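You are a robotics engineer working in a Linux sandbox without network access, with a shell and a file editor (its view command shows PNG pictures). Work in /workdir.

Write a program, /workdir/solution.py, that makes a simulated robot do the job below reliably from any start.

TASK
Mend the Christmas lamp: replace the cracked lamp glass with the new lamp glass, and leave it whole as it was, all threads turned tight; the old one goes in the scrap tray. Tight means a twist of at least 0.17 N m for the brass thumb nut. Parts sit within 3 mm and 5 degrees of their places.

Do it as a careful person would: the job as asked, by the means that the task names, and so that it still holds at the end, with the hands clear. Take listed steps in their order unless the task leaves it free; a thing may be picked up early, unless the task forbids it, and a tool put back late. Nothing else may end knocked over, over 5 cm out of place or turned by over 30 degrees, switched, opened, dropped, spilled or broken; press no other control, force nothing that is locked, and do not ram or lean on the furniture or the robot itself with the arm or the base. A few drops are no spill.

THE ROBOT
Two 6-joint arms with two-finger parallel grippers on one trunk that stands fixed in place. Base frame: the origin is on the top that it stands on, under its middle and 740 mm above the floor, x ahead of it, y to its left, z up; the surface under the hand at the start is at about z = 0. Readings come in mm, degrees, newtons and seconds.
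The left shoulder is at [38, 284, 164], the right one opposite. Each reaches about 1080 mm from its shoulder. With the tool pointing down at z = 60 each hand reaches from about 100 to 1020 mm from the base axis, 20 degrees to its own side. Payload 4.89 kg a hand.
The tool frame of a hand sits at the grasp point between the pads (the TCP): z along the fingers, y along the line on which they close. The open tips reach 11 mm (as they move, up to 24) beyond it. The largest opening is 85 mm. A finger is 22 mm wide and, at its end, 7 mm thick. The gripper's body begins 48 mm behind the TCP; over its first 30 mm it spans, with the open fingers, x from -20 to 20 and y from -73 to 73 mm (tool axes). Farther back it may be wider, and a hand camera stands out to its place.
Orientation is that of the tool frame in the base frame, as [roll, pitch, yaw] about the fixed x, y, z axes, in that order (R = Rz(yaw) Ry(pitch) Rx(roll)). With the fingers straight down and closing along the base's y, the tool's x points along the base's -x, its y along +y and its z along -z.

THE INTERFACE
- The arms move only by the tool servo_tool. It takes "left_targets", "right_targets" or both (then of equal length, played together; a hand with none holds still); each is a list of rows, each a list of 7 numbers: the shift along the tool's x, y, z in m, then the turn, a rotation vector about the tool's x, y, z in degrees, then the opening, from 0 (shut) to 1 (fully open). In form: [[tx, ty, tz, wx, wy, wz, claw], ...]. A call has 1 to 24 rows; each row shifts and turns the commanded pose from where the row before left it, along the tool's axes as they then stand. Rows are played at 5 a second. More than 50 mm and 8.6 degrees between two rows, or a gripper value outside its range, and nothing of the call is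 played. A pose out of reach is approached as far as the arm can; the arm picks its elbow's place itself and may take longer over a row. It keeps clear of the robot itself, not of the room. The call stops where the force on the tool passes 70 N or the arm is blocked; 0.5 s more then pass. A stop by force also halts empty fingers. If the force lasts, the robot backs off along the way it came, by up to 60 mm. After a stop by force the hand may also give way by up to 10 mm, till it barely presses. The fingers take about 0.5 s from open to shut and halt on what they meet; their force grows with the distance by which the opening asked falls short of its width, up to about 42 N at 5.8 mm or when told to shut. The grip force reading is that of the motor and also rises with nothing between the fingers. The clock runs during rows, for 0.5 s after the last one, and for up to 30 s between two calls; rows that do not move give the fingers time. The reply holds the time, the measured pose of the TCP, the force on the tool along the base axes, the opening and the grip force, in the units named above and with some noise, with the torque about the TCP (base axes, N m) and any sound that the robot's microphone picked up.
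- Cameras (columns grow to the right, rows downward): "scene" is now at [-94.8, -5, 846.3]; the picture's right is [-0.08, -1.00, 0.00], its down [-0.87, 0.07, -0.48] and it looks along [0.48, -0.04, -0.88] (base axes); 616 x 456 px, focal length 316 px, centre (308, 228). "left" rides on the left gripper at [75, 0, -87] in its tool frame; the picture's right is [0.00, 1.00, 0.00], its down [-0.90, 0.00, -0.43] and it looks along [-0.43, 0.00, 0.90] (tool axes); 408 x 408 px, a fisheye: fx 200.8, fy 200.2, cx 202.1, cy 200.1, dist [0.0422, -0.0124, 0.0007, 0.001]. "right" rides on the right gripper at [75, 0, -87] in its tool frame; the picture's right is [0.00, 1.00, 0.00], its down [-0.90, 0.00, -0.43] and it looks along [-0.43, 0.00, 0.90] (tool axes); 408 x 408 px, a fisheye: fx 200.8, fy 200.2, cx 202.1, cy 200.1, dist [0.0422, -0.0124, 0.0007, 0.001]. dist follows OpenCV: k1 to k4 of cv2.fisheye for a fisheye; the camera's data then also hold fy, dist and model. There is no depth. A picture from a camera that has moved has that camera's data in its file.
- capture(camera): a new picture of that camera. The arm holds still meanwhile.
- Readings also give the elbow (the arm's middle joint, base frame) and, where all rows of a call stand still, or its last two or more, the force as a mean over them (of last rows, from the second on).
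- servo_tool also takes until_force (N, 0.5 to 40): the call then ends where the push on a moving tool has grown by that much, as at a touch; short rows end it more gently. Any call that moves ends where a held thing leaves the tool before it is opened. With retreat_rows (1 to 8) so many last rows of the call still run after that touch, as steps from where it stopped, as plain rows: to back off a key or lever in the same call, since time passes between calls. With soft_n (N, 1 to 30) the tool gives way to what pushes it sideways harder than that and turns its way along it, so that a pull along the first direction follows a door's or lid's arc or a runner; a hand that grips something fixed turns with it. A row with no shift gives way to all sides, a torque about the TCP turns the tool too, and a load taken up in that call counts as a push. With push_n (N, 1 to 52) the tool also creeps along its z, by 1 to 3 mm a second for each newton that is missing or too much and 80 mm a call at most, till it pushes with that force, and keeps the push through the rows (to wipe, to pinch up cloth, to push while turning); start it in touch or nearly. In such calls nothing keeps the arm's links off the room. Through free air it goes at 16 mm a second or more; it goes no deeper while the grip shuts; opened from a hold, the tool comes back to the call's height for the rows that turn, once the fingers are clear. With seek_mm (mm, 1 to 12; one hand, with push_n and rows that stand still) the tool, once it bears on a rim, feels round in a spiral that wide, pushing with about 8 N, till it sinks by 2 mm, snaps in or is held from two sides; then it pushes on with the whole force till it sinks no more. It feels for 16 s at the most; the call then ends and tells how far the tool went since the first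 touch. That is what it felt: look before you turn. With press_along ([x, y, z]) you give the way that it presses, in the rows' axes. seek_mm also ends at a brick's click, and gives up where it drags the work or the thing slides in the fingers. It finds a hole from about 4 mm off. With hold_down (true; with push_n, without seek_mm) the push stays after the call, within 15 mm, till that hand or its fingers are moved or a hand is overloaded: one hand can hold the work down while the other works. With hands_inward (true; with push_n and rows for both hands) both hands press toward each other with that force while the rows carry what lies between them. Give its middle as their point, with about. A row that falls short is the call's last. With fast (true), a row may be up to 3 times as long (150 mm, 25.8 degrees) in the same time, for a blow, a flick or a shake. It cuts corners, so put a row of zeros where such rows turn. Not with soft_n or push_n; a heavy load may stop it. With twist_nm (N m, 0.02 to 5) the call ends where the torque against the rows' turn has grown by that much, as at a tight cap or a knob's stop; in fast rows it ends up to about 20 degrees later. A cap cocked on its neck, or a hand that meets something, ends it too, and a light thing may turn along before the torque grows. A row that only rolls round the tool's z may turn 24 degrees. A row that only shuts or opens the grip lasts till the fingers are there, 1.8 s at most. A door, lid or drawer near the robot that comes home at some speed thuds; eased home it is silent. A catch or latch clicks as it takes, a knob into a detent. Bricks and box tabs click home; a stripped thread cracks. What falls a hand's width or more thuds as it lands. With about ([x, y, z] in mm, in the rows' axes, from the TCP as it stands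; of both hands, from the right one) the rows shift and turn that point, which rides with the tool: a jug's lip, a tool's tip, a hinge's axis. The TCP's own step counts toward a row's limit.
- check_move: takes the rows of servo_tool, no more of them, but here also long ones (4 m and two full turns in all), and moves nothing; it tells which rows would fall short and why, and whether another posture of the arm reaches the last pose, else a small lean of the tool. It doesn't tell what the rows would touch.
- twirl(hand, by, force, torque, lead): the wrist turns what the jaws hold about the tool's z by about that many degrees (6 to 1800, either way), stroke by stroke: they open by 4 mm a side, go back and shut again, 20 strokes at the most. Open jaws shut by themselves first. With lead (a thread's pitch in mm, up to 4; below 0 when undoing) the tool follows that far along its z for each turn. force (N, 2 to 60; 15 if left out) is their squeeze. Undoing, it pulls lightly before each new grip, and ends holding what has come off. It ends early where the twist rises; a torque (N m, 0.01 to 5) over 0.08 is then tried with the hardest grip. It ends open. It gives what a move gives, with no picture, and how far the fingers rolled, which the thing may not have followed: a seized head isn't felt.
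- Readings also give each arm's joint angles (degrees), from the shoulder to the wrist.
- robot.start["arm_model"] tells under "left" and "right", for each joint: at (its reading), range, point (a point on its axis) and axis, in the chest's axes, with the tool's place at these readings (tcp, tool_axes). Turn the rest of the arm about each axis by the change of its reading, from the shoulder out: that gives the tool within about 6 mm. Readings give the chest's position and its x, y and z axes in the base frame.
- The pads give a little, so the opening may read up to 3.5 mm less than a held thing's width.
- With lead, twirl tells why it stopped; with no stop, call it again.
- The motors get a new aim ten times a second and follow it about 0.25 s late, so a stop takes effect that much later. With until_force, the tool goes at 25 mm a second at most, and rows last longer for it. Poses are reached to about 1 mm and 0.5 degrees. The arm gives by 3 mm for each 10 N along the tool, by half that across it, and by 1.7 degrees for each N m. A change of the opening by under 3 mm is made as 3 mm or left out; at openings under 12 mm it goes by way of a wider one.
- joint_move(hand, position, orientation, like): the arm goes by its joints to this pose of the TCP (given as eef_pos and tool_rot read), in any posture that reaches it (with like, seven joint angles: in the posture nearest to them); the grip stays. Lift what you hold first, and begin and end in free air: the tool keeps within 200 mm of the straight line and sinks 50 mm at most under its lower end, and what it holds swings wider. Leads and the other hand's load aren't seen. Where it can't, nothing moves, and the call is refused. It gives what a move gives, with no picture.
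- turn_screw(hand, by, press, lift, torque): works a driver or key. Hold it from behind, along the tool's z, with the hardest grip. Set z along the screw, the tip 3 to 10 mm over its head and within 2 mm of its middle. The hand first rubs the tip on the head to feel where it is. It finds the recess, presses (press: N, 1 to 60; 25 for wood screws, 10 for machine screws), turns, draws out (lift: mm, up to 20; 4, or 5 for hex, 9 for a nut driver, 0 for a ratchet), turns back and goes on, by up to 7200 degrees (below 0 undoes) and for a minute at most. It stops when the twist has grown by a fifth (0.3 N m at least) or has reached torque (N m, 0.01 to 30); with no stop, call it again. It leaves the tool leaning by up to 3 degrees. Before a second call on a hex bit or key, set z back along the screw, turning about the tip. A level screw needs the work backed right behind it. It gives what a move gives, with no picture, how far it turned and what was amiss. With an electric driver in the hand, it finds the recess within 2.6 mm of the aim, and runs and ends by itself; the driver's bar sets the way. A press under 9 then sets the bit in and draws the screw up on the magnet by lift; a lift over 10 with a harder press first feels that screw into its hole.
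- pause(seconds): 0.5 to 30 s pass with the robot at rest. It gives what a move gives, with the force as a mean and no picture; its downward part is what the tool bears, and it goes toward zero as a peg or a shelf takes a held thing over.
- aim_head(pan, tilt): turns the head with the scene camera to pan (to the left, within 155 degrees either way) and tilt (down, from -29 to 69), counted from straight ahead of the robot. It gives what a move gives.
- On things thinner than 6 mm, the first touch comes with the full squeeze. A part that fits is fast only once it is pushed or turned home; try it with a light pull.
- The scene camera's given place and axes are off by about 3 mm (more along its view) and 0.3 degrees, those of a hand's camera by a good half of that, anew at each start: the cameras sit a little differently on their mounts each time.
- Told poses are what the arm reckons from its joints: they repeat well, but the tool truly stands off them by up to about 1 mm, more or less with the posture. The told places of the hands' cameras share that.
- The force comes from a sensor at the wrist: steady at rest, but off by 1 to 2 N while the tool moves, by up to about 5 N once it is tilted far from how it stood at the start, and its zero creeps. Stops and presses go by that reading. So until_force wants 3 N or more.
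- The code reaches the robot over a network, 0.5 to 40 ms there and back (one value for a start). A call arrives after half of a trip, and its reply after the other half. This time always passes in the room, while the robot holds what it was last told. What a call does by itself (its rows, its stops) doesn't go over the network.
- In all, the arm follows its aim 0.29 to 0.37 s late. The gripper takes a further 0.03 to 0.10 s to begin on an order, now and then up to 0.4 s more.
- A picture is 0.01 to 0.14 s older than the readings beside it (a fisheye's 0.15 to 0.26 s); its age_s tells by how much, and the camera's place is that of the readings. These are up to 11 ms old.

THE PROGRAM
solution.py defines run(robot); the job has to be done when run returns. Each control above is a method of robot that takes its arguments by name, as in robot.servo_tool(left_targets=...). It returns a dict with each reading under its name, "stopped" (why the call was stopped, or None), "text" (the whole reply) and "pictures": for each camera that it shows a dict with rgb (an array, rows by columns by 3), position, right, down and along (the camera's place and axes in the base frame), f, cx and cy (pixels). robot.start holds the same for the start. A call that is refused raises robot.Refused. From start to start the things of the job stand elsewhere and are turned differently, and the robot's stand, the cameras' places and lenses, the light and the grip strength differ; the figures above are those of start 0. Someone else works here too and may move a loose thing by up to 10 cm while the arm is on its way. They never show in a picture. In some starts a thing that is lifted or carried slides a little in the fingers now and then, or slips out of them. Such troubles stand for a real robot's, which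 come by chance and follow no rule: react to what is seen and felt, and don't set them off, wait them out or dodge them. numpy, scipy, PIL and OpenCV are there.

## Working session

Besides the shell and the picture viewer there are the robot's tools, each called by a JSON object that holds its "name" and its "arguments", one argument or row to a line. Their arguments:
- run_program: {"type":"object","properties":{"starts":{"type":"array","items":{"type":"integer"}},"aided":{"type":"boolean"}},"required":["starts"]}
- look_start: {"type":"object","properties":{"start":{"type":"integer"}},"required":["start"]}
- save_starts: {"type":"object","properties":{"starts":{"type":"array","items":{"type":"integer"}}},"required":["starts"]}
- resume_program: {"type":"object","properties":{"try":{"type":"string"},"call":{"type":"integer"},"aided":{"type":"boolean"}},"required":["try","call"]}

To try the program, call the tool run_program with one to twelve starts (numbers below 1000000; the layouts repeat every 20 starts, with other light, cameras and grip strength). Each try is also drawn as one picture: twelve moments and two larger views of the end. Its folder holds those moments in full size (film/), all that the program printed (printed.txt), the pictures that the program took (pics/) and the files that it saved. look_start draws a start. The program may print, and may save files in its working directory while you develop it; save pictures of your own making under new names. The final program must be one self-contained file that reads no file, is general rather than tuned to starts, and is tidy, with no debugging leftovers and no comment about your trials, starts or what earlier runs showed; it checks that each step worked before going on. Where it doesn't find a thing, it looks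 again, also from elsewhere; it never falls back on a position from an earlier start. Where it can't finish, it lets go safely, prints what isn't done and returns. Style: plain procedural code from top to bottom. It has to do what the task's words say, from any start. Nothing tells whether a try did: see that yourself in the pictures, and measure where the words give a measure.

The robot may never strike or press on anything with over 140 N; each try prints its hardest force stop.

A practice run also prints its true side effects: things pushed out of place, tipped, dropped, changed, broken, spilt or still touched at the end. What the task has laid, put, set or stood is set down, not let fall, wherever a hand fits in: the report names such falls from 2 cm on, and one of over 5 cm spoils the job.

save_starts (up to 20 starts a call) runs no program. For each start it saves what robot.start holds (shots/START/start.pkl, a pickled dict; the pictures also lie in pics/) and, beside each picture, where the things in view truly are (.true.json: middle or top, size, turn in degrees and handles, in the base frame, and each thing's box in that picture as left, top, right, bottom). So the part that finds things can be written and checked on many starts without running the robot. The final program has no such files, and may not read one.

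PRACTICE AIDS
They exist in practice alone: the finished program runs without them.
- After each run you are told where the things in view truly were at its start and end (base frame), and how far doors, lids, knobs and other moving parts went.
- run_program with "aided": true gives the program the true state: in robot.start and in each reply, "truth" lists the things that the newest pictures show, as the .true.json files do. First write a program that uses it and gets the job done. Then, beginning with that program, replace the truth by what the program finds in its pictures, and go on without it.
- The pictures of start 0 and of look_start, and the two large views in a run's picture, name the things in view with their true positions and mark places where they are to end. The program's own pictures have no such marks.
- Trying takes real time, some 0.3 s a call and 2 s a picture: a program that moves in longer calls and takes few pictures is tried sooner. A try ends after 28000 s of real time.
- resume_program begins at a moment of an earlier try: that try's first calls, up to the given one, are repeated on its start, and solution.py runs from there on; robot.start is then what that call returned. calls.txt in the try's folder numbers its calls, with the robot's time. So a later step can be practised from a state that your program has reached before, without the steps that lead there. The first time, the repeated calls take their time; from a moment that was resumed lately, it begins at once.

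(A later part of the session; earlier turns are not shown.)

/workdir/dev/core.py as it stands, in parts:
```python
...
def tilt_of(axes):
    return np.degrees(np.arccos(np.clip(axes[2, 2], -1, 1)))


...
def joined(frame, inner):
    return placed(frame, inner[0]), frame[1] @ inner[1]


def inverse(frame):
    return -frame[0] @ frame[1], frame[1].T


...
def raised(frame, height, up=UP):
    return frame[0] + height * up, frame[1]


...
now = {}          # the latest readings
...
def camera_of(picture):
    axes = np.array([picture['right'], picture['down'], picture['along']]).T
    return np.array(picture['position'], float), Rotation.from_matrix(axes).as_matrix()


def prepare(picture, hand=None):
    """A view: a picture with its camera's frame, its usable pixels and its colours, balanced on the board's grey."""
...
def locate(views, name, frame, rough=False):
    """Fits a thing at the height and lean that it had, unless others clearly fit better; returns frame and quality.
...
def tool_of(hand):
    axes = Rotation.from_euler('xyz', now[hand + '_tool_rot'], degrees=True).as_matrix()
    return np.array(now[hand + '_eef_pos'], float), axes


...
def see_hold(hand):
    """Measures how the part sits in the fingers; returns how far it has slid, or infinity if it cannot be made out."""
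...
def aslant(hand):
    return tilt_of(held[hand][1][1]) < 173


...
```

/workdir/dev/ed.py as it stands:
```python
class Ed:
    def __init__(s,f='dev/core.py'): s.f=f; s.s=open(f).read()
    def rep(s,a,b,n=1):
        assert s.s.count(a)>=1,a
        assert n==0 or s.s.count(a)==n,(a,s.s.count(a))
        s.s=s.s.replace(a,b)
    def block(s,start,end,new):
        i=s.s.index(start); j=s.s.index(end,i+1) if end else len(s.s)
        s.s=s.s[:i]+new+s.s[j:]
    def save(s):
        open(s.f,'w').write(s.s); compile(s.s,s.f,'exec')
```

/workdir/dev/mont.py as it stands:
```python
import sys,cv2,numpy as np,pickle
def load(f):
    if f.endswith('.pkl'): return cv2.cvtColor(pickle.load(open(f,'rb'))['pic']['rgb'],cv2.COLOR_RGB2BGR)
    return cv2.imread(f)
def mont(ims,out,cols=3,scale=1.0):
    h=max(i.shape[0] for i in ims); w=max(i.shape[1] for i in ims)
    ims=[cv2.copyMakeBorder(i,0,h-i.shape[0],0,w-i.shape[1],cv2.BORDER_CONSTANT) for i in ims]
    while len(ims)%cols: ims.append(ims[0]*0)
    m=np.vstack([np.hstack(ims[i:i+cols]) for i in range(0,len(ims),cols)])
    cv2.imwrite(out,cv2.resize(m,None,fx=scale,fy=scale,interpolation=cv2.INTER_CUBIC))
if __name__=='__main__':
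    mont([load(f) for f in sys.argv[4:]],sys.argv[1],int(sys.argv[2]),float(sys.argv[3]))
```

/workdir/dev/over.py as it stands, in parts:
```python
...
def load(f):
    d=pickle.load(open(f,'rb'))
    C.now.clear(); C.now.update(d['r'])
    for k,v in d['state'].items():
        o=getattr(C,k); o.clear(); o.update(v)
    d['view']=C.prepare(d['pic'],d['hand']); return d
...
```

View /tmp/m3.png

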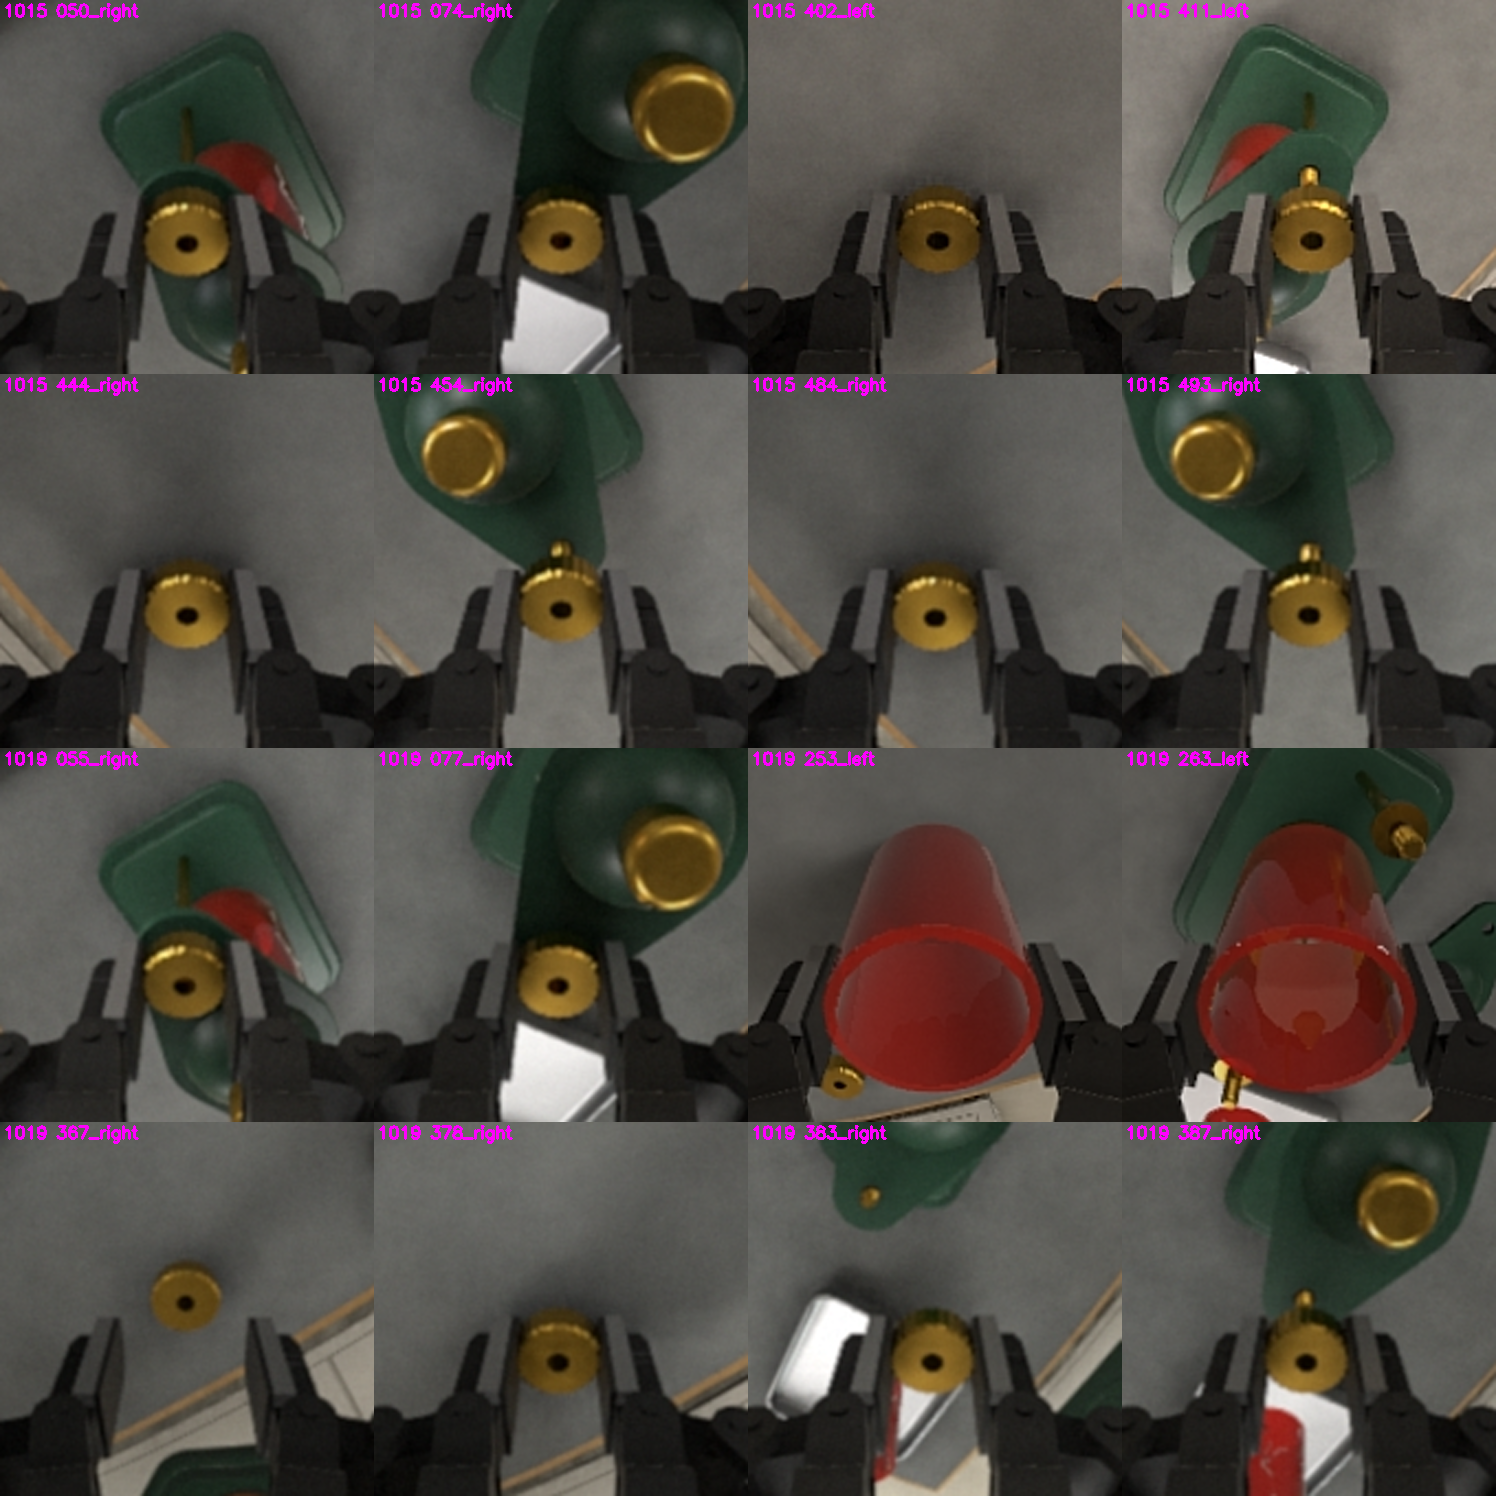

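{"name": "resume_program", "arguments": {
  "try": "033_start1018",
  "call": 400
}}

```text
start 1018: the program ran to its end; ended at 708 s after 56 calls; force stops 0; side effects: none; picture: runs/035_start1018/film.png
truly, at the start (base frame, mm): new lamp glass middle [314.0, 110.0, 52.0], turned -34.0 degrees; lamp roof middle [315.0, -70.0, 135.0], turned -90.0 degrees; brass thumb nut middle [315.0, -20.0, 128.0], turned -90.0 degrees; brass thumb nut middle [315.0, -120.0, 128.0], turned -90.0 degrees; cracked lamp glass middle [315.0, -70.0, 74.0], turned -90.0 degrees; scrap tray top [375.0, -290.0, 13.0], turned -90.0 degrees; lamp leaflet middle [610.0, -70.0, 133.0], turned -90.0 degrees; scrap tray middle [375.0, -290.0, 19.0], turned -90.0 degrees
truly, at the end (base frame, mm): new lamp glass middle [315.0, -70.0, 74.0], turned -47.0 degrees; lamp roof middle [316.0, -69.0, 136.0], turned -91.0 degrees; brass thumb nut middle [316.0, -19.0, 129.0], turned -59.0 degrees; brass thumb nut middle [315.0, -119.0, 129.0], turned 12.0 degrees; cracked lamp glass middle [378.0, -290.0, 56.0], turned -90.0 degrees; scrap tray top [375.0, -290.0, 13.0], turned -90.0 degrees; lamp foot middle [315.0, -69.0, 70.0], turned -91.0 degrees; grey project board middle [345.0, -70.0, 5.0], turned -90.0 degrees; scrap tray middle [375.0, -290.0, 19.0], turned -90.0 degrees; lamp leaflet middle [610.0, -70.0, 133.0], turned -90.0 degrees
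(316, -19) 25.0 [-0.26, -0.23, -0.18, -0.18, -0.15, -0.15, -0.14, -0.11, -0.13, -0.1, -0.07, -0.06, -0.07, -0.04, -0.03, -0.04, -0.05, -0.02]
(314, -119) 24.2 [-0.25, -0.28, -0.21, -0.2, -0.18, -0.16, -0.13, -0.1, -0.12, -0.11, -0.08, -0.09, -0.08, -0.01, -0.04, -0.05, -0.06, -0.07]
```

```bash
cd /workdir && cp dev/core.py solution.py && cat > dev/t18.py <<'E'
import sys,json; sys.path.insert(0,'dev')
from over import *
from scipy.spatial.transform import Rotation
ims=[]
for s,ns in ((1015,['050_right','074_right','402_left','411_left','444_right','454_right','484_right','493_right']),(1019,['055_right','077_right'])):
  for n in ns:
    hand=n.split('_')[1]
    f=[f for f in sorted(glob.glob('runs/034_start%d/*see_hold.pkl'%s)) if pickle.load(open(f,'rb'))['hand']==hand and 'nut' in pickle.load(open(f,'rb'))['state']['held'][hand][0]][0]
    d=load(f)
    nominal=C.joined(C.inverse(C.tool_of(hand)),C.camera_of(d['pic']))
    pic=json.load(open('runs/033_start%d/pics/%s.json'%(s,n))); pic['rgb']=cv2.imread('runs/033_start%d/pics/%s.png'%(s,n))[...,::-1].copy()
    tool=C.joined(C.camera_of(pic),C.inverse(nominal))
    C.now.update({hand+'_eef_pos':tool[0],hand+'_tool_rot':Rotation.from_matrix(tool[1]).as_euler('xyz',degrees=True)})
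    v=C.prepare(pic,hand); hold=(np.array([0,0,28.]),C.FINGERS_DOWN); out=[]; shapes=[]
    for sl in (0,4,8,12):
        fr,q=C.locate([v],'first nut',C.joined(tool,C.raised(hold,sl))); h=C.joined(C.inverse(tool),fr)
        out.append('%s t%.0f q%.2f'%(h[0].round(1),180-C.tilt_of(h[1]),q))
    print(s,n,' | '.join(out))
E
python dev/t18.py
for r in 030 033; do for d in runs/${r}_start*; do echo -n "$(basename $d): "; ls $d/pics | grep png | sed 's/.png//; s/_right/R/; s/_left/L/; s/_scene/S/' | tr '\n' ' ' | cut -d' ' -f12-19; done; done
```

```text
1015 050_right [ 1.8 -0.  25.4] t1 q0.97 | [ 1.   0.  26.3] t0 q0.95 | [ 2.2 -2.4 36. ] t0 q0.23 | [-0.3 -1.8 40. ] t0 q0.39
1015 074_right [ 0.7 -0.1 28. ] t0 q0.92 | [ 0.  -0.  28.8] t0 q0.92 | [-0.2  1.9 36. ] t0 q0.25 | [ 4.8 -1.1 41.8] t1 q0.32
1015 402_left [ 0.6 -0.  27.6] t0 q0.97 | [ 0.2  0.  28. ] t1 q0.89 | [ 0.1  0.  27.9] t1 q0.89 | [ 0.1  0.  27.9] t1 q0.89
1015 411_left [ 0.3 -0.  28. ] t0 q0.86 | [ 0.2 -0.1 27.9] t1 q0.86 | [ 2.6  3.2 36. ] t0 q0.33 | [ 0.3  2.9 40. ] t0 q0.33
1015 444_right [ 0.5  0.1 28. ] t0 q0.95 | [ 1.1  0.1 27.3] t0 q0.97 | [ 0.3  0.1 27.9] t1 q0.95 | [ 0.4  0.2 27.9] t1 q0.97
1015 454_right [ 2.5  0.  28. ] t0 q0.89 | [-0.3  0.1 32. ] t0 q0.87 | [-0.1  0.3 31.4] t1 q0.92 | [-0.7  0.7 40. ] t0 q0.26
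1015 484_right [-0.2  0.  28. ] t0 q0.88 | [ 0.5  0.2 27.2] t1 q0.95 | [-0.2  0.1 27.7] t1 q0.92 | [ 0.   0.2 27.7] t1 q0.90
1015 493_right [ 0.7  0.1 28. ] t0 q0.97 | [ 0.5  0.2 28.5] t1 q0.97 | [-0.5  0.2 29.8] t1 q0.93 | [ 0.2 -3.6 40. ] t0 q0.26
1019 055_right [ 0.6  0.1 28. ] t0 q0.87 | [ 0.6 -0.  28.1] t0 q0.90 | [-2.5  0.  31.6] t1 q0.71 | [ 2.4  1.7 40. ] t0 q0.36
1019 077_right [ 0.7 -0.1 28. ] t0 q0.85 | [-2.5 -0.1 32. ] t0 q0.68 | [-6.   0.1 36. ] t0 q0.63 | [ 0.6 -3.9 40. ] t0 q0.16
030_start1000: 035R 041R 054R 087R 090R 096R 102R 109R
030_start1001: 036R 042R 052R 083R 088R 096R 102R 110R
030_start1002: 036R 042R 050R 081R 086R 094R 100R 108R
030_start1003: 035R 041R 054R 084R 090R 098R 103R 113R
030_start1004: 035R 041R 054R 084R 090R 098R 103R 116R
030_start1005: 035R 041R 054R 084R 089R 097R 103R 115R
030_start1006: 035R 041R 049R 056R 062R 071R 101R 106R
030_start1007: 035R 041R 049R 056R 062R 071R 101R 106R
030_start1008: 035R 041R 049R 080R 085R 093R 099R 111R
030_start1009: 035R 041R 049R 056R 062R 073R 103R 108R
033_start1010: 035R 041R 049R 080R 085R 093R 099R 109R
033_start1011: 035R 041R 054R 086R 091R 104R 120R 125R
033_start1012: 035R 041R 049R 080R 085R 093R 099R 107R
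033_start1013: 035R 041R 051R 082R 087R 095R 101R 109R
033_start1014: 036R 042R 050R 081R 086R 094R 100R 112R
033_start1015: 036R 042R 050R 057R 063R 074R 105R 110R
033_start1016: 035R 041R 049R 080R 085R 093R 099R 109R
033_start1017: 036R 042R 050R 081R 086R 094R 100R 108R
033_start1018: 035R 041R 054R 084R 090R 098R 103R 116R
033_start1019: 036R 042R 055R 062R 068R 077R 107R 112R
```

```bash
cd /workdir && python - <<'E'
import glob,re
for f in sorted(glob.glob('runs/0[23][0-9]_start*/log.txt')):
    if f[5:8] not in ('021','026','028','031','034'): continue
    L=[l for l in open(f).read().split('\n') if ' pic ' not in l]
    for k,l in enumerate(L):
        m=re.search(r'see_hold (\S+)',l)
        if m and float(m.group(1))>=2.5 and ' lower ' in L[k-1] and ('locate' in L[k-2] or 'identify' in L[k-2]):
            print(f[5:-8]); print('   ',L[k-2].strip()[:170]); print('   ',l.strip()[:170])
E
```

```text
021_start31
    52      locate first nut [265.1 -69.9 121. ] moved [0.2 0.1 0. ] yaw -0.0 tilt 0.0 q[0.79, 0.83, 0.83] err [0.1 0.1 0.5] yaw 0.0 ttilt 0
    62      see_hold 3.27 hold [ 2.   0.  25.3] tilt 179.1 q[0.79, 0.92, 0.95] err [-0.9 -1.5  3.1] yaw 0.0 ttilt 0
026_start36
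    51      locate first nut [315.2 -70.4 121. ] moved [0.5 0.2 0. ] yaw -0.0 tilt 0.0 q[0.85, 0.85, 0.83] err [ 0.2 -0.4  0.5] yaw 0.0 ttilt 0
    60      see_hold 3.73 hold [ 2.4 -0.  24.4] tilt 178.9 q[0.76, 0.93, 0.93] err [-0.8 -2.3  3.4] yaw 0.0 ttilt 0
026_start44
    50      locate first nut [ 264.9 -119.7  121. ] moved [ 0.4 -0.3  0. ] yaw 0.0 tilt 0.0 q[0.77, 0.77, 0.77] err [-0.1  0.3  0.5] yaw 0.0 ttilt 0
    60      see_hold 2.67 hold [ 1.7  0.1 25.9] tilt 180.0 q[0.79, 0.95, 0.95] err [-1.  -0.9  2.7] yaw 0.0 ttilt 0
028_start51
    53      locate first nut [265.2 -69.8 121. ] moved [-0.1 -0.4  0. ] yaw 0.0 tilt 0.0 q[0.81, 0.83, 0.85] err [0.2 0.2 0.5] yaw 0.0 ttilt 0
    60      see_hold 3.24 hold [ 2.   0.2 25.2] tilt 179.6 q[0.73, 0.95, 0.95] err [-0.8 -1.5  3.1] yaw 0.0 ttilt 0
028_start54
    53      locate first nut [265.6 -19.8 121. ] moved [ 0.1 -0.3  0. ] yaw -0.0 tilt 0.0 q[0.81, 0.83, 0.83] err [0.6 0.2 0.5] yaw 0.0 ttilt 0
    60      see_hold 3.21 hold [ 2.2 -0.1 25.5] tilt 178.5 q[0.85, 0.97, 0.97] err [-0.3 -1.3  3.1] yaw 0.0 ttilt 0
034_start1013
    52      locate first nut [314.9 -70.3 121. ] moved [ 0.6 -0.5  0. ] yaw 0.0 tilt 0.0 q[0.83, 0.81, 0.81] err [-0.1 -0.3  0.5] yaw 0.0 ttilt 0
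    62      see_hold 3.07 hold [ 2.3 -0.1 25.9] tilt 179.2 q(12) err [-0.7 -1.8  3.1] yaw 0.0 ttilt 0
```

```bash
cd /workdir && python - <<'E'
import sys; sys.path.insert(0,'dev')
from ed import Ed
e=Ed()
e.rep("""        if aslant(hand) or see_hold(hand) < 3:
""","""        screwed_on = kind['thread'] and name in fitted
        if screwed_on or aslant(hand) or see_hold(hand) < 3:
""")
e.save()
E
diff dev/core.py dev/core_v9.py; cp dev/core.py dev/core_v10.py; cp dev/core.py solution.py; python -m py_compile solution.py && awk 'length>120' solution.py | wc -l
```

```text
913,914c913
<         screwed_on = kind['thread'] and name in fitted
<         if screwed_on or aslant(hand) or see_hold(hand) < 3:
---
>         if aslant(hand) or see_hold(hand) < 3:
0
```

{"name": "run_program", "arguments": {
  "starts": [2020,2021,2022,2023,2024,2025,2026,2027,2028,2029]
}}

```text
start 2020: the program ran to its end; ended at 658 s after 391 calls; force stops 0; side effects: none; picture: runs/036_start2020/film.png
truly, at the start (base frame, mm): new lamp glass middle [347.0, 238.0, 52.0], turned -175.0 degrees; lamp roof middle [315.0, -20.0, 135.0], turned -90.0 degrees; brass thumb nut middle [315.0, 30.0, 128.0], turned -90.0 degrees; brass thumb nut middle [315.0, -70.0, 128.0], turned -90.0 degrees; cracked lamp glass middle [315.0, -20.0, 74.0], turned -90.0 degrees; scrap tray top [375.0, -240.0, 13.0], turned -90.0 degrees; lamp leaflet middle [610.0, -20.0, 133.0], turned -90.0 degrees; scrap tray middle [375.0, -240.0, 19.0], turned -90.0 degrees; lamp foot middle [315.0, -20.0, 70.0], turned -90.0 degrees; grey project board middle [345.0, -20.0, 5.0], turned -90.0 degrees
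truly, at the end (base frame, mm): new lamp glass middle [315.0, -21.0, 74.0], turned 145.0 degrees; lamp roof middle [315.0, -20.0, 135.0], turned -91.0 degrees; brass thumb nut middle [316.0, 29.0, 128.0], turned -62.0 degrees; brass thumb nut middle [314.0, -71.0, 128.0], turned -78.0 degrees; cracked lamp glass middle [377.0, -240.0, 56.0], turned -91.0 degrees; scrap tray top [375.0, -240.0, 13.0], turned -90.0 degrees
The lamp is mended.

start 2021: the program ran to its end; ended at 739 s after 436 calls; force stops 0; side effects: none; picture: runs/036_start2021/film.png
truly, at the start (base frame, mm): new lamp glass middle [261.0, 211.0, 52.0], turned -145.0 degrees; lamp roof middle [265.0, 30.0, 135.0], turned -90.0 degrees; brass thumb nut middle [265.0, 80.0, 128.0], turned -90.0 degrees; brass thumb nut middle [265.0, -20.0, 128.0], turned -90.0 degrees; cracked lamp glass middle [265.0, 30.0, 74.0], turned -90.0 degrees; scrap tray top [325.0, -190.0, 13.0], turned -90.0 degrees; lamp leaflet middle [560.0, 30.0, 133.0], turned -90.0 degrees; scrap tray middle [325.0, -190.0, 19.0], turned -90.0 degrees
truly, at the end (base frame, mm): new lamp glass middle [264.0, 30.0, 74.0], turned -168.0 degrees; lamp roof middle [265.0, 30.0, 135.0], turned -90.0 degrees; brass thumb nut middle [265.0, 80.0, 128.0], turned -74.0 degrees; brass thumb nut middle [264.0, -20.0, 128.0], turned -135.0 degrees; cracked lamp glass middle [329.0, -189.0, 56.0], turned -90.0 degrees; scrap tray top [325.0, -190.0, 13.0], turned -90.0 degrees
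The first nut slipped out of the fingers; taking it again.
The new glass slipped out of the fingers; taking it again.
The lamp is mended.

start 2022: the program ran to its end; ended at 830 s after 492 calls; force stops 0; side effects: none; picture: runs/036_start2022/film.png
truly, at the start (base frame, mm): new lamp glass middle [280.0, 180.0, 52.0], turned 112.0 degrees; lamp roof middle [265.0, 30.0, 135.0], turned -90.0 degrees; brass thumb nut middle [265.0, 80.0, 128.0], turned -90.0 degrees; brass thumb nut middle [265.0, -20.0, 128.0], turned -90.0 degrees; cracked lamp glass middle [265.0, 30.0, 74.0], turned -90.0 degrees; scrap tray top [325.0, -190.0, 13.0], turned -90.0 degrees; lamp leaflet middle [560.0, 30.0, 133.0], turned -90.0 degrees; scrap tray middle [325.0, -190.0, 19.0], turned -90.0 degrees
truly, at the end (base frame, mm): new lamp glass middle [265.0, 28.0, 74.0], turned 88.0 degrees; lamp roof middle [264.0, 29.0, 135.0], turned -90.0 degrees; brass thumb nut middle [264.0, 79.0, 128.0], turned -100.0 degrees; brass thumb nut middle [265.0, -21.0, 128.0], turned -85.0 degrees; cracked lamp glass middle [327.0, -191.0, 56.0], turned -90.0 degrees; scrap tray top [325.0, -190.0, 13.0], turned -90.0 degrees
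The first nut slipped out of the fingers; taking it again.
The lamp is mended.

start 2023: the program ran to its end; ended at 651 s after 391 calls; force stops 0; side effects: none; picture: runs/036_start2023/film.png
truly, at the start (base frame, mm): new lamp glass middle [382.0, 254.0, 52.0], turned -34.0 degrees; lamp roof middle [315.0, -20.0, 135.0], turned -90.0 degrees; brass thumb nut middle [315.0, 30.0, 128.0], turned -90.0 degrees; brass thumb nut middle [315.0, -70.0, 128.0], turned -90.0 degrees; cracked lamp glass middle [315.0, -20.0, 74.0], turned -90.0 degrees; scrap tray top [375.0, -240.0, 13.0], turned -90.0 degrees; lamp leaflet middle [610.0, -20.0, 133.0], turned -90.0 degrees; scrap tray middle [375.0, -240.0, 19.0], turned -90.0 degrees
truly, at the end (base frame, mm): new lamp glass middle [314.0, -20.0, 74.0], turned -75.0 degrees; lamp roof middle [315.0, -19.0, 135.0], turned -91.0 degrees; brass thumb nut middle [315.0, 30.0, 128.0], turned -30.0 degrees; brass thumb nut middle [314.0, -70.0, 128.0], turned -18.0 degrees; cracked lamp glass middle [378.0, -240.0, 56.0], turned -90.0 degrees; scrap tray top [375.0, -240.0, 13.0], turned -90.0 degrees
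The lamp is mended.

start 2024: the program ran to its end; ended at 657 s after 385 calls; force stops 0; side effects: none; picture: runs/036_start2024/film.png
truly, at the start (base frame, mm): new lamp glass middle [344.0, 248.0, 52.0], turned 140.0 degrees; lamp roof middle [265.0, -70.0, 135.0], turned -90.0 degrees; brass thumb nut middle [265.0, -20.0, 128.0], turned -90.0 degrees; brass thumb nut middle [265.0, -120.0, 128.0], turned -90.0 degrees; cracked lamp glass middle [265.0, -70.0, 74.0], turned -90.0 degrees; scrap tray top [325.0, -290.0, 13.0], turned -90.0 degrees; lamp leaflet middle [560.0, -70.0, 133.0], turned -90.0 degrees; scrap tray middle [325.0, -290.0, 19.0], turned -90.0 degrees; grey project board middle [295.0, -70.0, 5.0], turned -90.0 degrees; lamp foot middle [265.0, -70.0, 70.0], turned -90.0 degrees
truly, at the end (base frame, mm): new lamp glass middle [264.0, -71.0, 74.0], turned 100.0 degrees; lamp roof middle [264.0, -71.0, 135.0], turned -90.0 degrees; brass thumb nut middle [265.0, -21.0, 128.0], turned -58.0 degrees; brass thumb nut middle [265.0, -121.0, 128.0], turned -44.0 degrees; cracked lamp glass middle [329.0, -290.0, 56.0], turned -105.0 degrees; scrap tray top [325.0, -290.0, 13.0], turned -90.0 degrees
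The lamp is mended.

start 2025: the program ran to its end; ended at 651 s after 397 calls; force stops 0; side effects: none; picture: runs/036_start2025/film.png
truly, at the start (base frame, mm): new lamp glass middle [413.0, 248.0, 52.0], turned -107.0 degrees; lamp roof middle [315.0, -20.0, 135.0], turned -90.0 degrees; brass thumb nut middle [315.0, 30.0, 128.0], turned -90.0 degrees; brass thumb nut middle [315.0, -70.0, 128.0], turned -90.0 degrees; cracked lamp glass middle [315.0, -20.0, 74.0], turned -90.0 degrees; scrap tray top [375.0, -240.0, 13.0], turned -90.0 degrees; lamp leaflet middle [616.0, -23.0, 133.0], turned -90.0 degrees; scrap tray middle [375.0, -240.0, 19.0], turned -90.0 degrees; lamp foot middle [315.0, -20.0, 70.0], turned -90.0 degrees; grey project board middle [345.0, -20.0, 5.0], turned -90.0 degrees
truly, at the end (base frame, mm): new lamp glass middle [315.0, -19.0, 74.0], turned -146.0 degrees; lamp roof middle [315.0, -19.0, 135.0], turned -91.0 degrees; brass thumb nut middle [316.0, 30.0, 128.0], turned -90.0 degrees; brass thumb nut middle [314.0, -70.0, 128.0], turned -13.0 degrees; cracked lamp glass middle [378.0, -240.0, 56.0], turned -90.0 degrees; scrap tray top [375.0, -240.0, 13.0], turned -90.0 degrees
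The lamp is mended.

start 2026: the program ran to its end; ended at 711 s after 449 calls; force stops 0; side effects: none; picture: runs/036_start2026/film.png
truly, at the start (base frame, mm): new lamp glass middle [450.0, 277.0, 52.0], turned -88.0 degrees; lamp roof middle [315.0, -20.0, 135.0], turned -90.0 degrees; brass thumb nut middle [315.0, 30.0, 128.0], turned -90.0 degrees; brass thumb nut middle [315.0, -70.0, 128.0], turned -90.0 degrees; cracked lamp glass middle [315.0, -20.0, 74.0], turned -90.0 degrees; scrap tray top [375.0, -240.0, 13.0], turned -90.0 degrees; scrap tray middle [375.0, -240.0, 19.0], turned -90.0 degrees; lamp leaflet middle [610.0, -20.0, 133.0], turned -90.0 degrees
truly, at the end (base frame, mm): new lamp glass middle [314.0, -20.0, 74.0], turned -127.0 degrees; lamp roof middle [314.0, -20.0, 135.0], turned -90.0 degrees; brass thumb nut middle [315.0, 30.0, 128.0], turned -63.0 degrees; brass thumb nut middle [315.0, -70.0, 128.0], turned -111.0 degrees; cracked lamp glass middle [378.0, -240.0, 56.0], turned -90.0 degrees; scrap tray top [375.0, -240.0, 13.0], turned -90.0 degrees
The first nut slipped out of the fingers; taking it again.
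The lamp is mended.

start 2027: the program ran to its end; ended at 726 s after 471 calls; force stops 0; side effects: none; picture: runs/036_start2027/film.png
truly, at the start (base frame, mm): new lamp glass middle [373.0, 250.0, 52.0], turned -56.0 degrees; lamp roof middle [315.0, 30.0, 135.0], turned -90.0 degrees; brass thumb nut middle [315.0, 80.0, 128.0], turned -90.0 degrees; brass thumb nut middle [315.0, -20.0, 128.0], turned -90.0 degrees; cracked lamp glass middle [315.0, 30.0, 74.0], turned -90.0 degrees; scrap tray top [375.0, -190.0, 13.0], turned -90.0 degrees; lamp leaflet middle [613.0, 34.0, 133.0], turned -90.0 degrees; scrap tray middle [375.0, -190.0, 19.0], turned -90.0 degrees; lamp foot middle [315.0, 30.0, 70.0], turned -90.0 degrees; grey project board middle [345.0, 30.0, 5.0], turned -90.0 degrees
truly, at the end (base frame, mm): new lamp glass middle [315.0, 29.0, 74.0], turned -97.0 degrees; lamp roof middle [316.0, 29.0, 135.0], turned -91.0 degrees; brass thumb nut middle [316.0, 79.0, 128.0], turned -101.0 degrees; brass thumb nut middle [314.0, -21.0, 128.0], turned -21.0 degrees; cracked lamp glass middle [379.0, -191.0, 56.0], turned -90.0 degrees; scrap tray top [375.0, -190.0, 13.0], turned -90.0 degrees
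The lamp is mended.

start 2028: the program ran to its end; ended at 677 s after 380 calls; force stops 0; side effects: none; picture: runs/036_start2028/film.png
truly, at the start (base frame, mm): new lamp glass middle [335.0, 146.0, 52.0], turned -125.0 degrees; lamp roof middle [315.0, -70.0, 135.0], turned -90.0 degrees; brass thumb nut middle [315.0, -20.0, 128.0], turned -90.0 degrees; brass thumb nut middle [315.0, -120.0, 128.0], turned -90.0 degrees; cracked lamp glass middle [315.0, -70.0, 74.0], turned -90.0 degrees; scrap tray top [375.0, -290.0, 13.0], turned -90.0 degrees; lamp leaflet middle [610.0, -70.0, 133.0], turned -90.0 degrees; grey project board middle [345.0, -70.0, 5.0], turned -90.0 degrees; lamp foot middle [315.0, -70.0, 70.0], turned -90.0 degrees; scrap tray middle [375.0, -290.0, 19.0], turned -90.0 degrees
truly, at the end (base frame, mm): new lamp glass middle [315.0, -70.0, 74.0], turned -150.0 degrees; lamp roof middle [316.0, -70.0, 135.0], turned -91.0 degrees; brass thumb nut middle [316.0, -20.0, 128.0], turned -54.0 degrees; brass thumb nut middle [315.0, -120.0, 128.0], turned 15.0 degrees; cracked lamp glass middle [372.0, -291.0, 56.0], turned -90.0 degrees; scrap tray top [375.0, -290.0, 13.0], turned -90.0 degrees; scrap tray middle [375.0, -290.0, 19.0], turned -90.0 degrees
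The lamp is mended.

start 2029: the program ran to its end; ended at 697 s after 423 calls; force stops 0; side effects: none; picture: runs/036_start2029/film.png
truly, at the start (base frame, mm): new lamp glass middle [270.0, 63.0, 52.0], turned 43.0 degrees; lamp roof middle [265.0, -70.0, 135.0], turned -90.0 degrees; brass thumb nut middle [265.0, -20.0, 128.0], turned -90.0 degrees; brass thumb nut middle [265.0, -120.0, 128.0], turned -90.0 degrees; cracked lamp glass middle [265.0, -70.0, 74.0], turned -90.0 degrees; scrap tray top [325.0, -290.0, 13.0], turned -90.0 degrees; lamp leaflet middle [560.0, -70.0, 133.0], turned -90.0 degrees; scrap tray middle [325.0, -290.0, 19.0], turned -90.0 degrees; grey project board middle [295.0, -70.0, 5.0], turned -90.0 degrees; lamp foot middle [265.0, -70.0, 70.0], turned -90.0 degrees
truly, at the end (base frame, mm): new lamp glass middle [265.0, -70.0, 74.0], turned 14.0 degrees; lamp roof middle [265.0, -70.0, 135.0], turned -90.0 degrees; brass thumb nut middle [265.0, -20.0, 128.0], turned -65.0 degrees; brass thumb nut middle [265.0, -120.0, 128.0], turned -50.0 degrees; cracked lamp glass middle [329.0, -290.0, 56.0], turned -105.0 degrees; scrap tray top [325.0, -290.0, 13.0], turned -90.0 degrees
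The lamp is mended.
```

```bash
cd /workdir && for s in 2021 2022 2026 2027 2029; do echo "== $s"; ls runs/036_start$s/pics | grep png | sed 's/.png//; s/_right/R/; s/_left/L/; s/_scene/S/' | tr '\n' ' ' | cut -d' ' -f12-; done
for s in 2021 2022 2026; do echo $s; grep -n pause runs/036_start$s/calls.txt | tr '\n' ' '; echo; done
python - <<'E'
import cv2,numpy as np,glob
rows=[]
for s in (2021,2022,2026):
    p=[int(l.split()[0]) for l in open('runs/036_start%d/calls.txt'%s) if 'pause' in l]
    fs=sorted(glob.glob('runs/036_start%d/pics/*t.png'%s))
    for c in p:
        k=[i for i,f in enumerate(fs) if int(f.split('/')[-1][:3])>c][0]
        row=[]
        for f in fs[k-2:k+2]:
            im=cv2.imread(f); cv2.putText(im,'%d %s (drop %d)'%(s,f.split('/')[-1][:-4],c),(3,16),0,.55,(255,0,255),2); row.append(cv2.resize(im,(380,380)))
        rows.append(np.hstack(row))
cv2.imwrite('/tmp/m4.png',np.vstack(rows))
ims=[]
for s in range(2020,2030):
    im=cv2.imread(sorted(glob.glob('runs/036_start%d/film/*.png'%s))[-1]); h,w=im.shape[:2]
    im=im[int(h*.33):int(h*.72),int(w*.33):int(w*.75)]; im=cv2.resize(im,(390,270),interpolation=cv2.INTER_CUBIC)
    cv2.putText(im,str(s),(3,16),0,.6,(255,0,255),2); ims.append(im)
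ims+=[ims[0]*0]*2
cv2.imwrite('/tmp/m5.png',np.vstack([np.hstack(ims[k:k+4]) for k in (0,4,8)]))
E
```

```text
== 2021
035R 041R 081R 087R 099R 117R 121R 129R 135R 172R 176R 184R 189R 197R 201R 206R 213R 219R 226R 231R 236R 243R 247L 253L 260L 266L 272L 283L 288L 293L 301L 306R 312R 323R 328R 333R 341R 344R 349R 357R 362R 366R 406R 411L 416L 423L 429L 433L 467L 472R 475R 478R 481R 
== 2022
035R 041R 080R 085R 093R 099R 137R 141R 149R 155R 166R 171R 175R 183R 188R 200R 205R 210R 217R 221L 227L 236L 242L 246L 258L 264R 269R 277R 282R 286R 299R 302R 307R 317R 323R 326R 331R 337R 343R 355R 367R 373R 389R 401R 406R 415R 420R 425R 460R 464R 469R 476R 481R 486R 526R 530R 533R 536R 539R 
== 2026
035R 041R 079R 084R 094R 111R 116R 124R 130R 162R 167R 174R 180R 191R 196R 200R 208R 213R 222R 228R 232R 239R 244L 249L 256L 262L 266L 274L 280R 285R 296R 302R 306R 318R 321R 327R 334R 339R 343R 355R 362R 369R 411R 416L 421L 429L 434L 438L 478L 483R 486R 490R 493R 
== 2027
035R 041R 082R 087R 095R 101R 139R 144R 151R 157R 169R 173R 178R 185R 191R 198R 204R 208R 215R 220L 225L 232L 238L 242L 253L 258R 263R 271R 276R 280R 293R 296R 301R 309R 314R 318R 355R 360L 366L 373L 378L 382L 394L 405L 414L 426L 435L 442L 453L 460L 502L 507R 510R 513R 516R 
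== 2029
035R 041R 082R 088R 096R 101R 135R 140R 148R 153R 161R 165R 170R 177R 183R 192R 198R 202R 210R 214L 219L 229L 234L 239L 243L 247L 255L 260L 271L 277L 281L 294L 299R 304R 312R 317R 321R 332R 335R 340R 347R 353R 357R 396R 400R 405R 412R 417R 421R 455R 459R 462R 465R 468R 
2021
61:61 127.2 s pause 225:225 405.2 s pause 
2022
280:280 456.8 s pause 
2026
59:59 121.7 s pause 
```

View /tmp/m4.png

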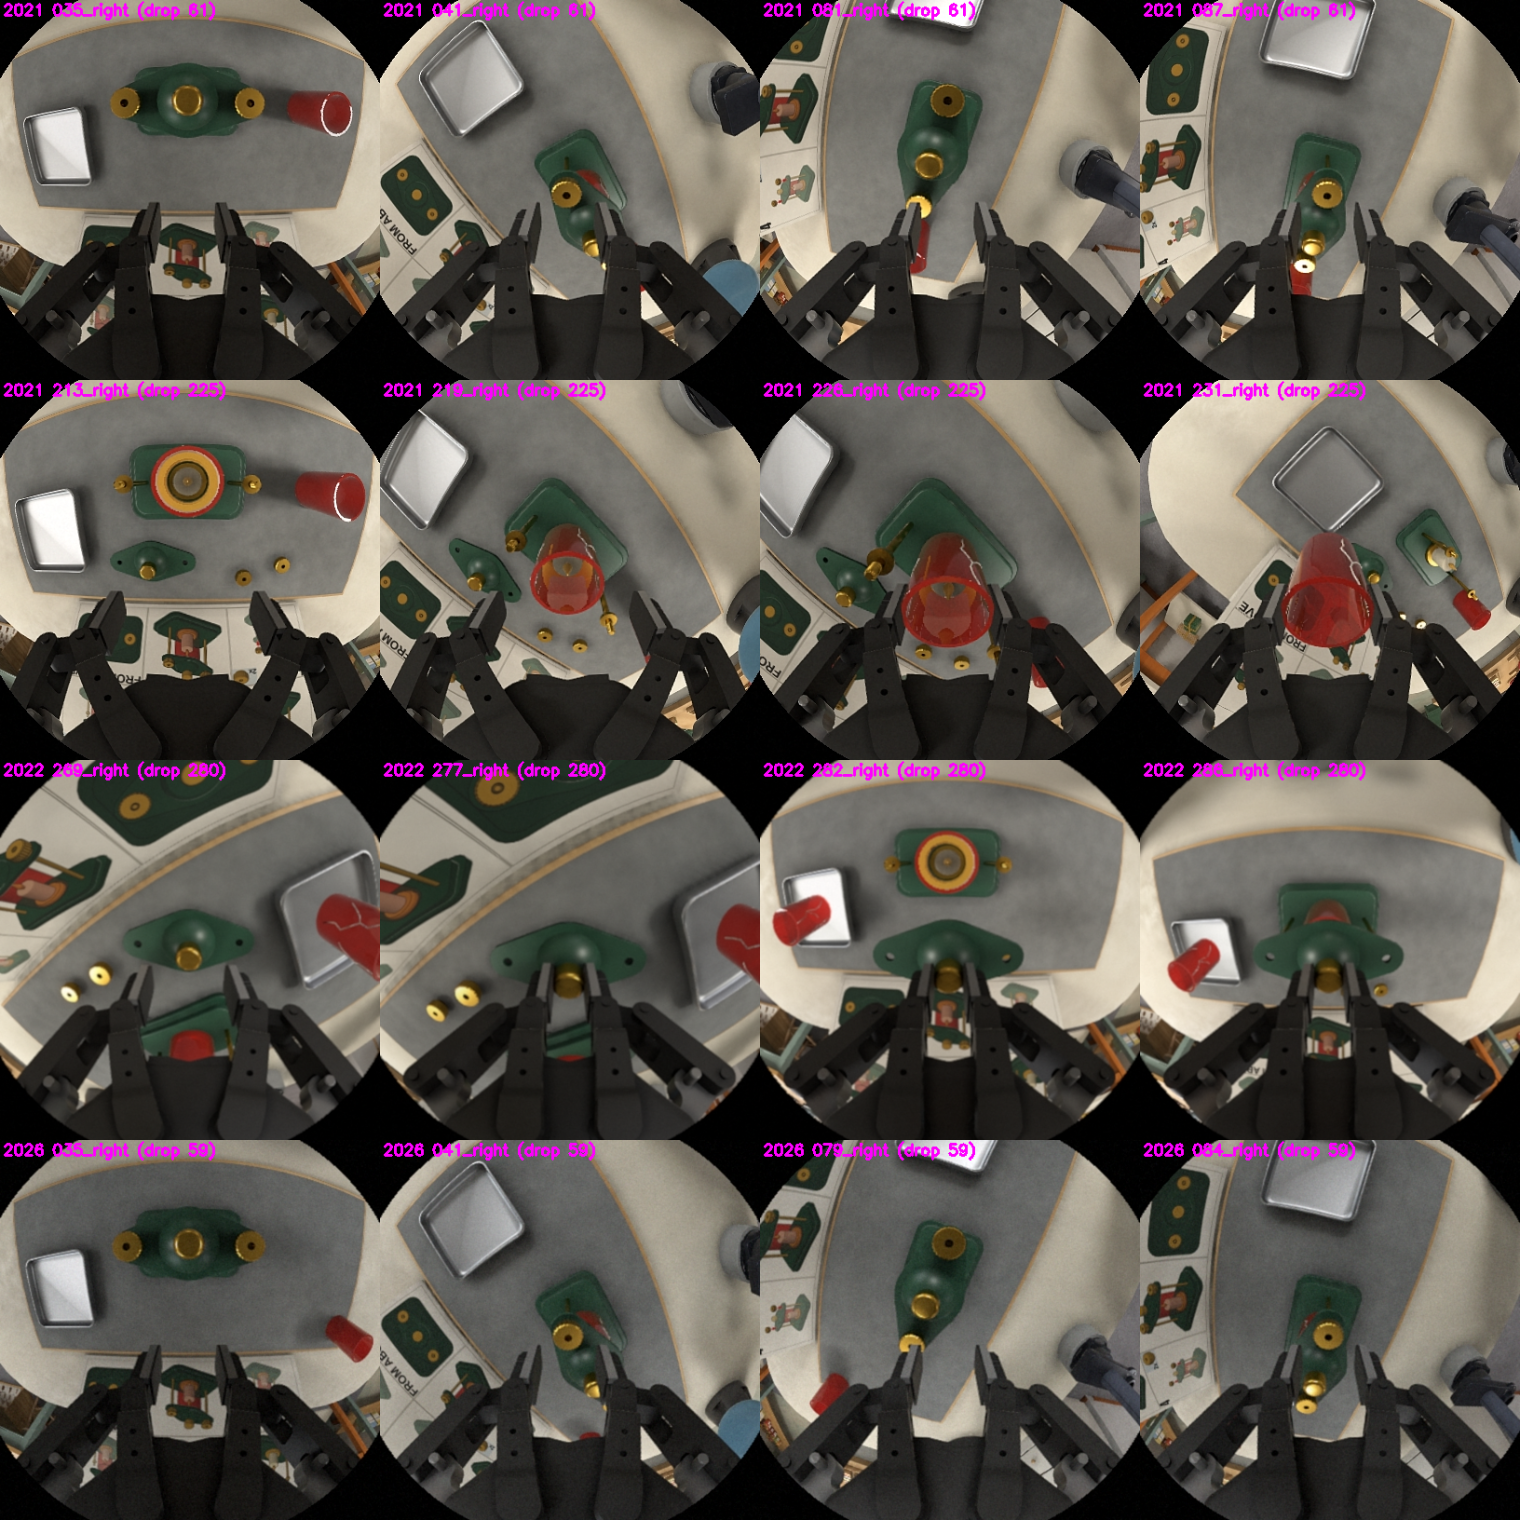

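View /tmp/m5.png

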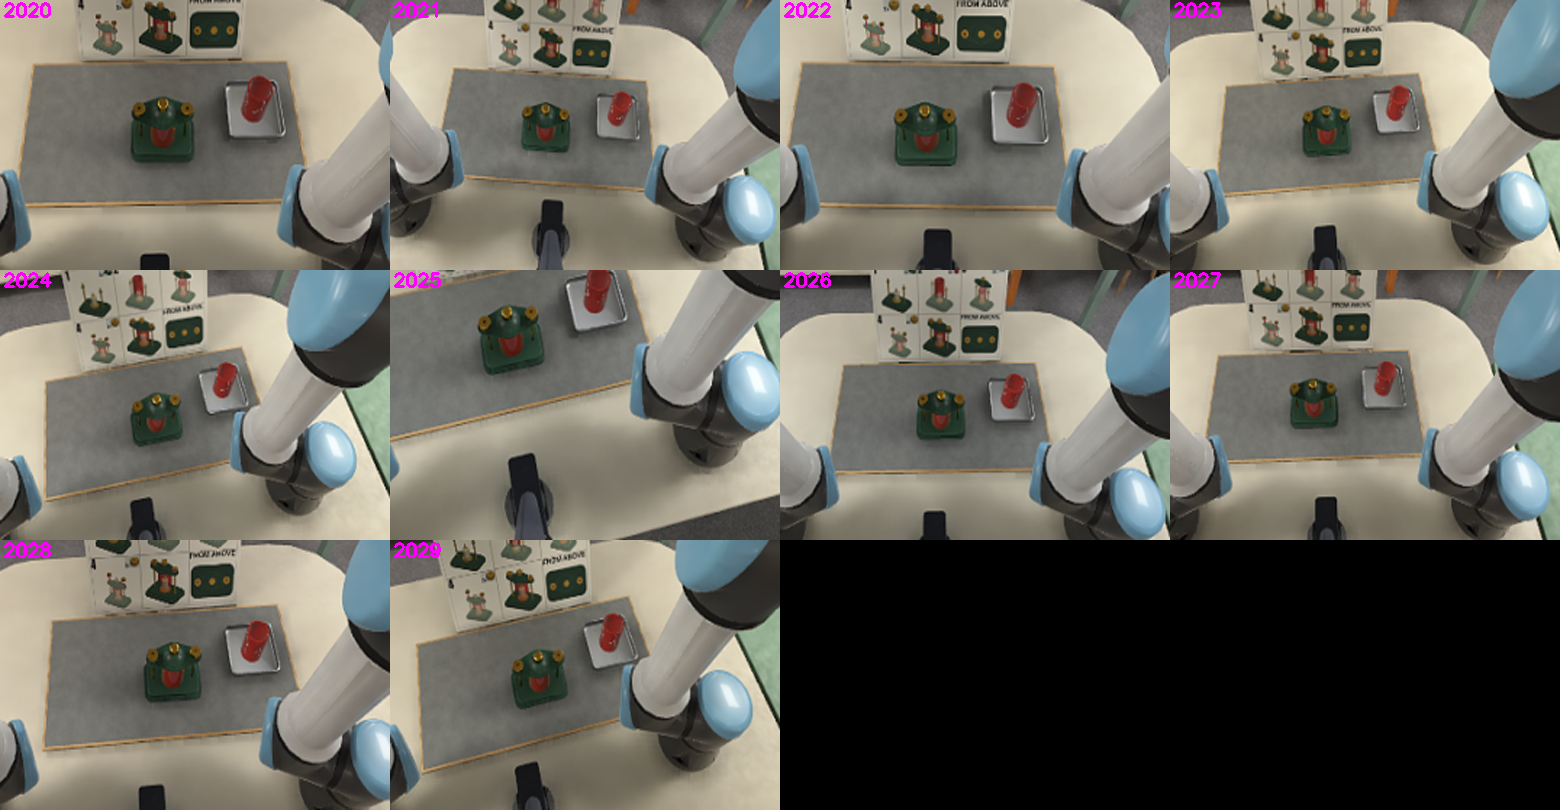

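```bash
cd /workdir && cmp solution.py dev/core_v10.py && cmp solution.py runs/036_start2020/solution.py && echo same
```

```text
same
```

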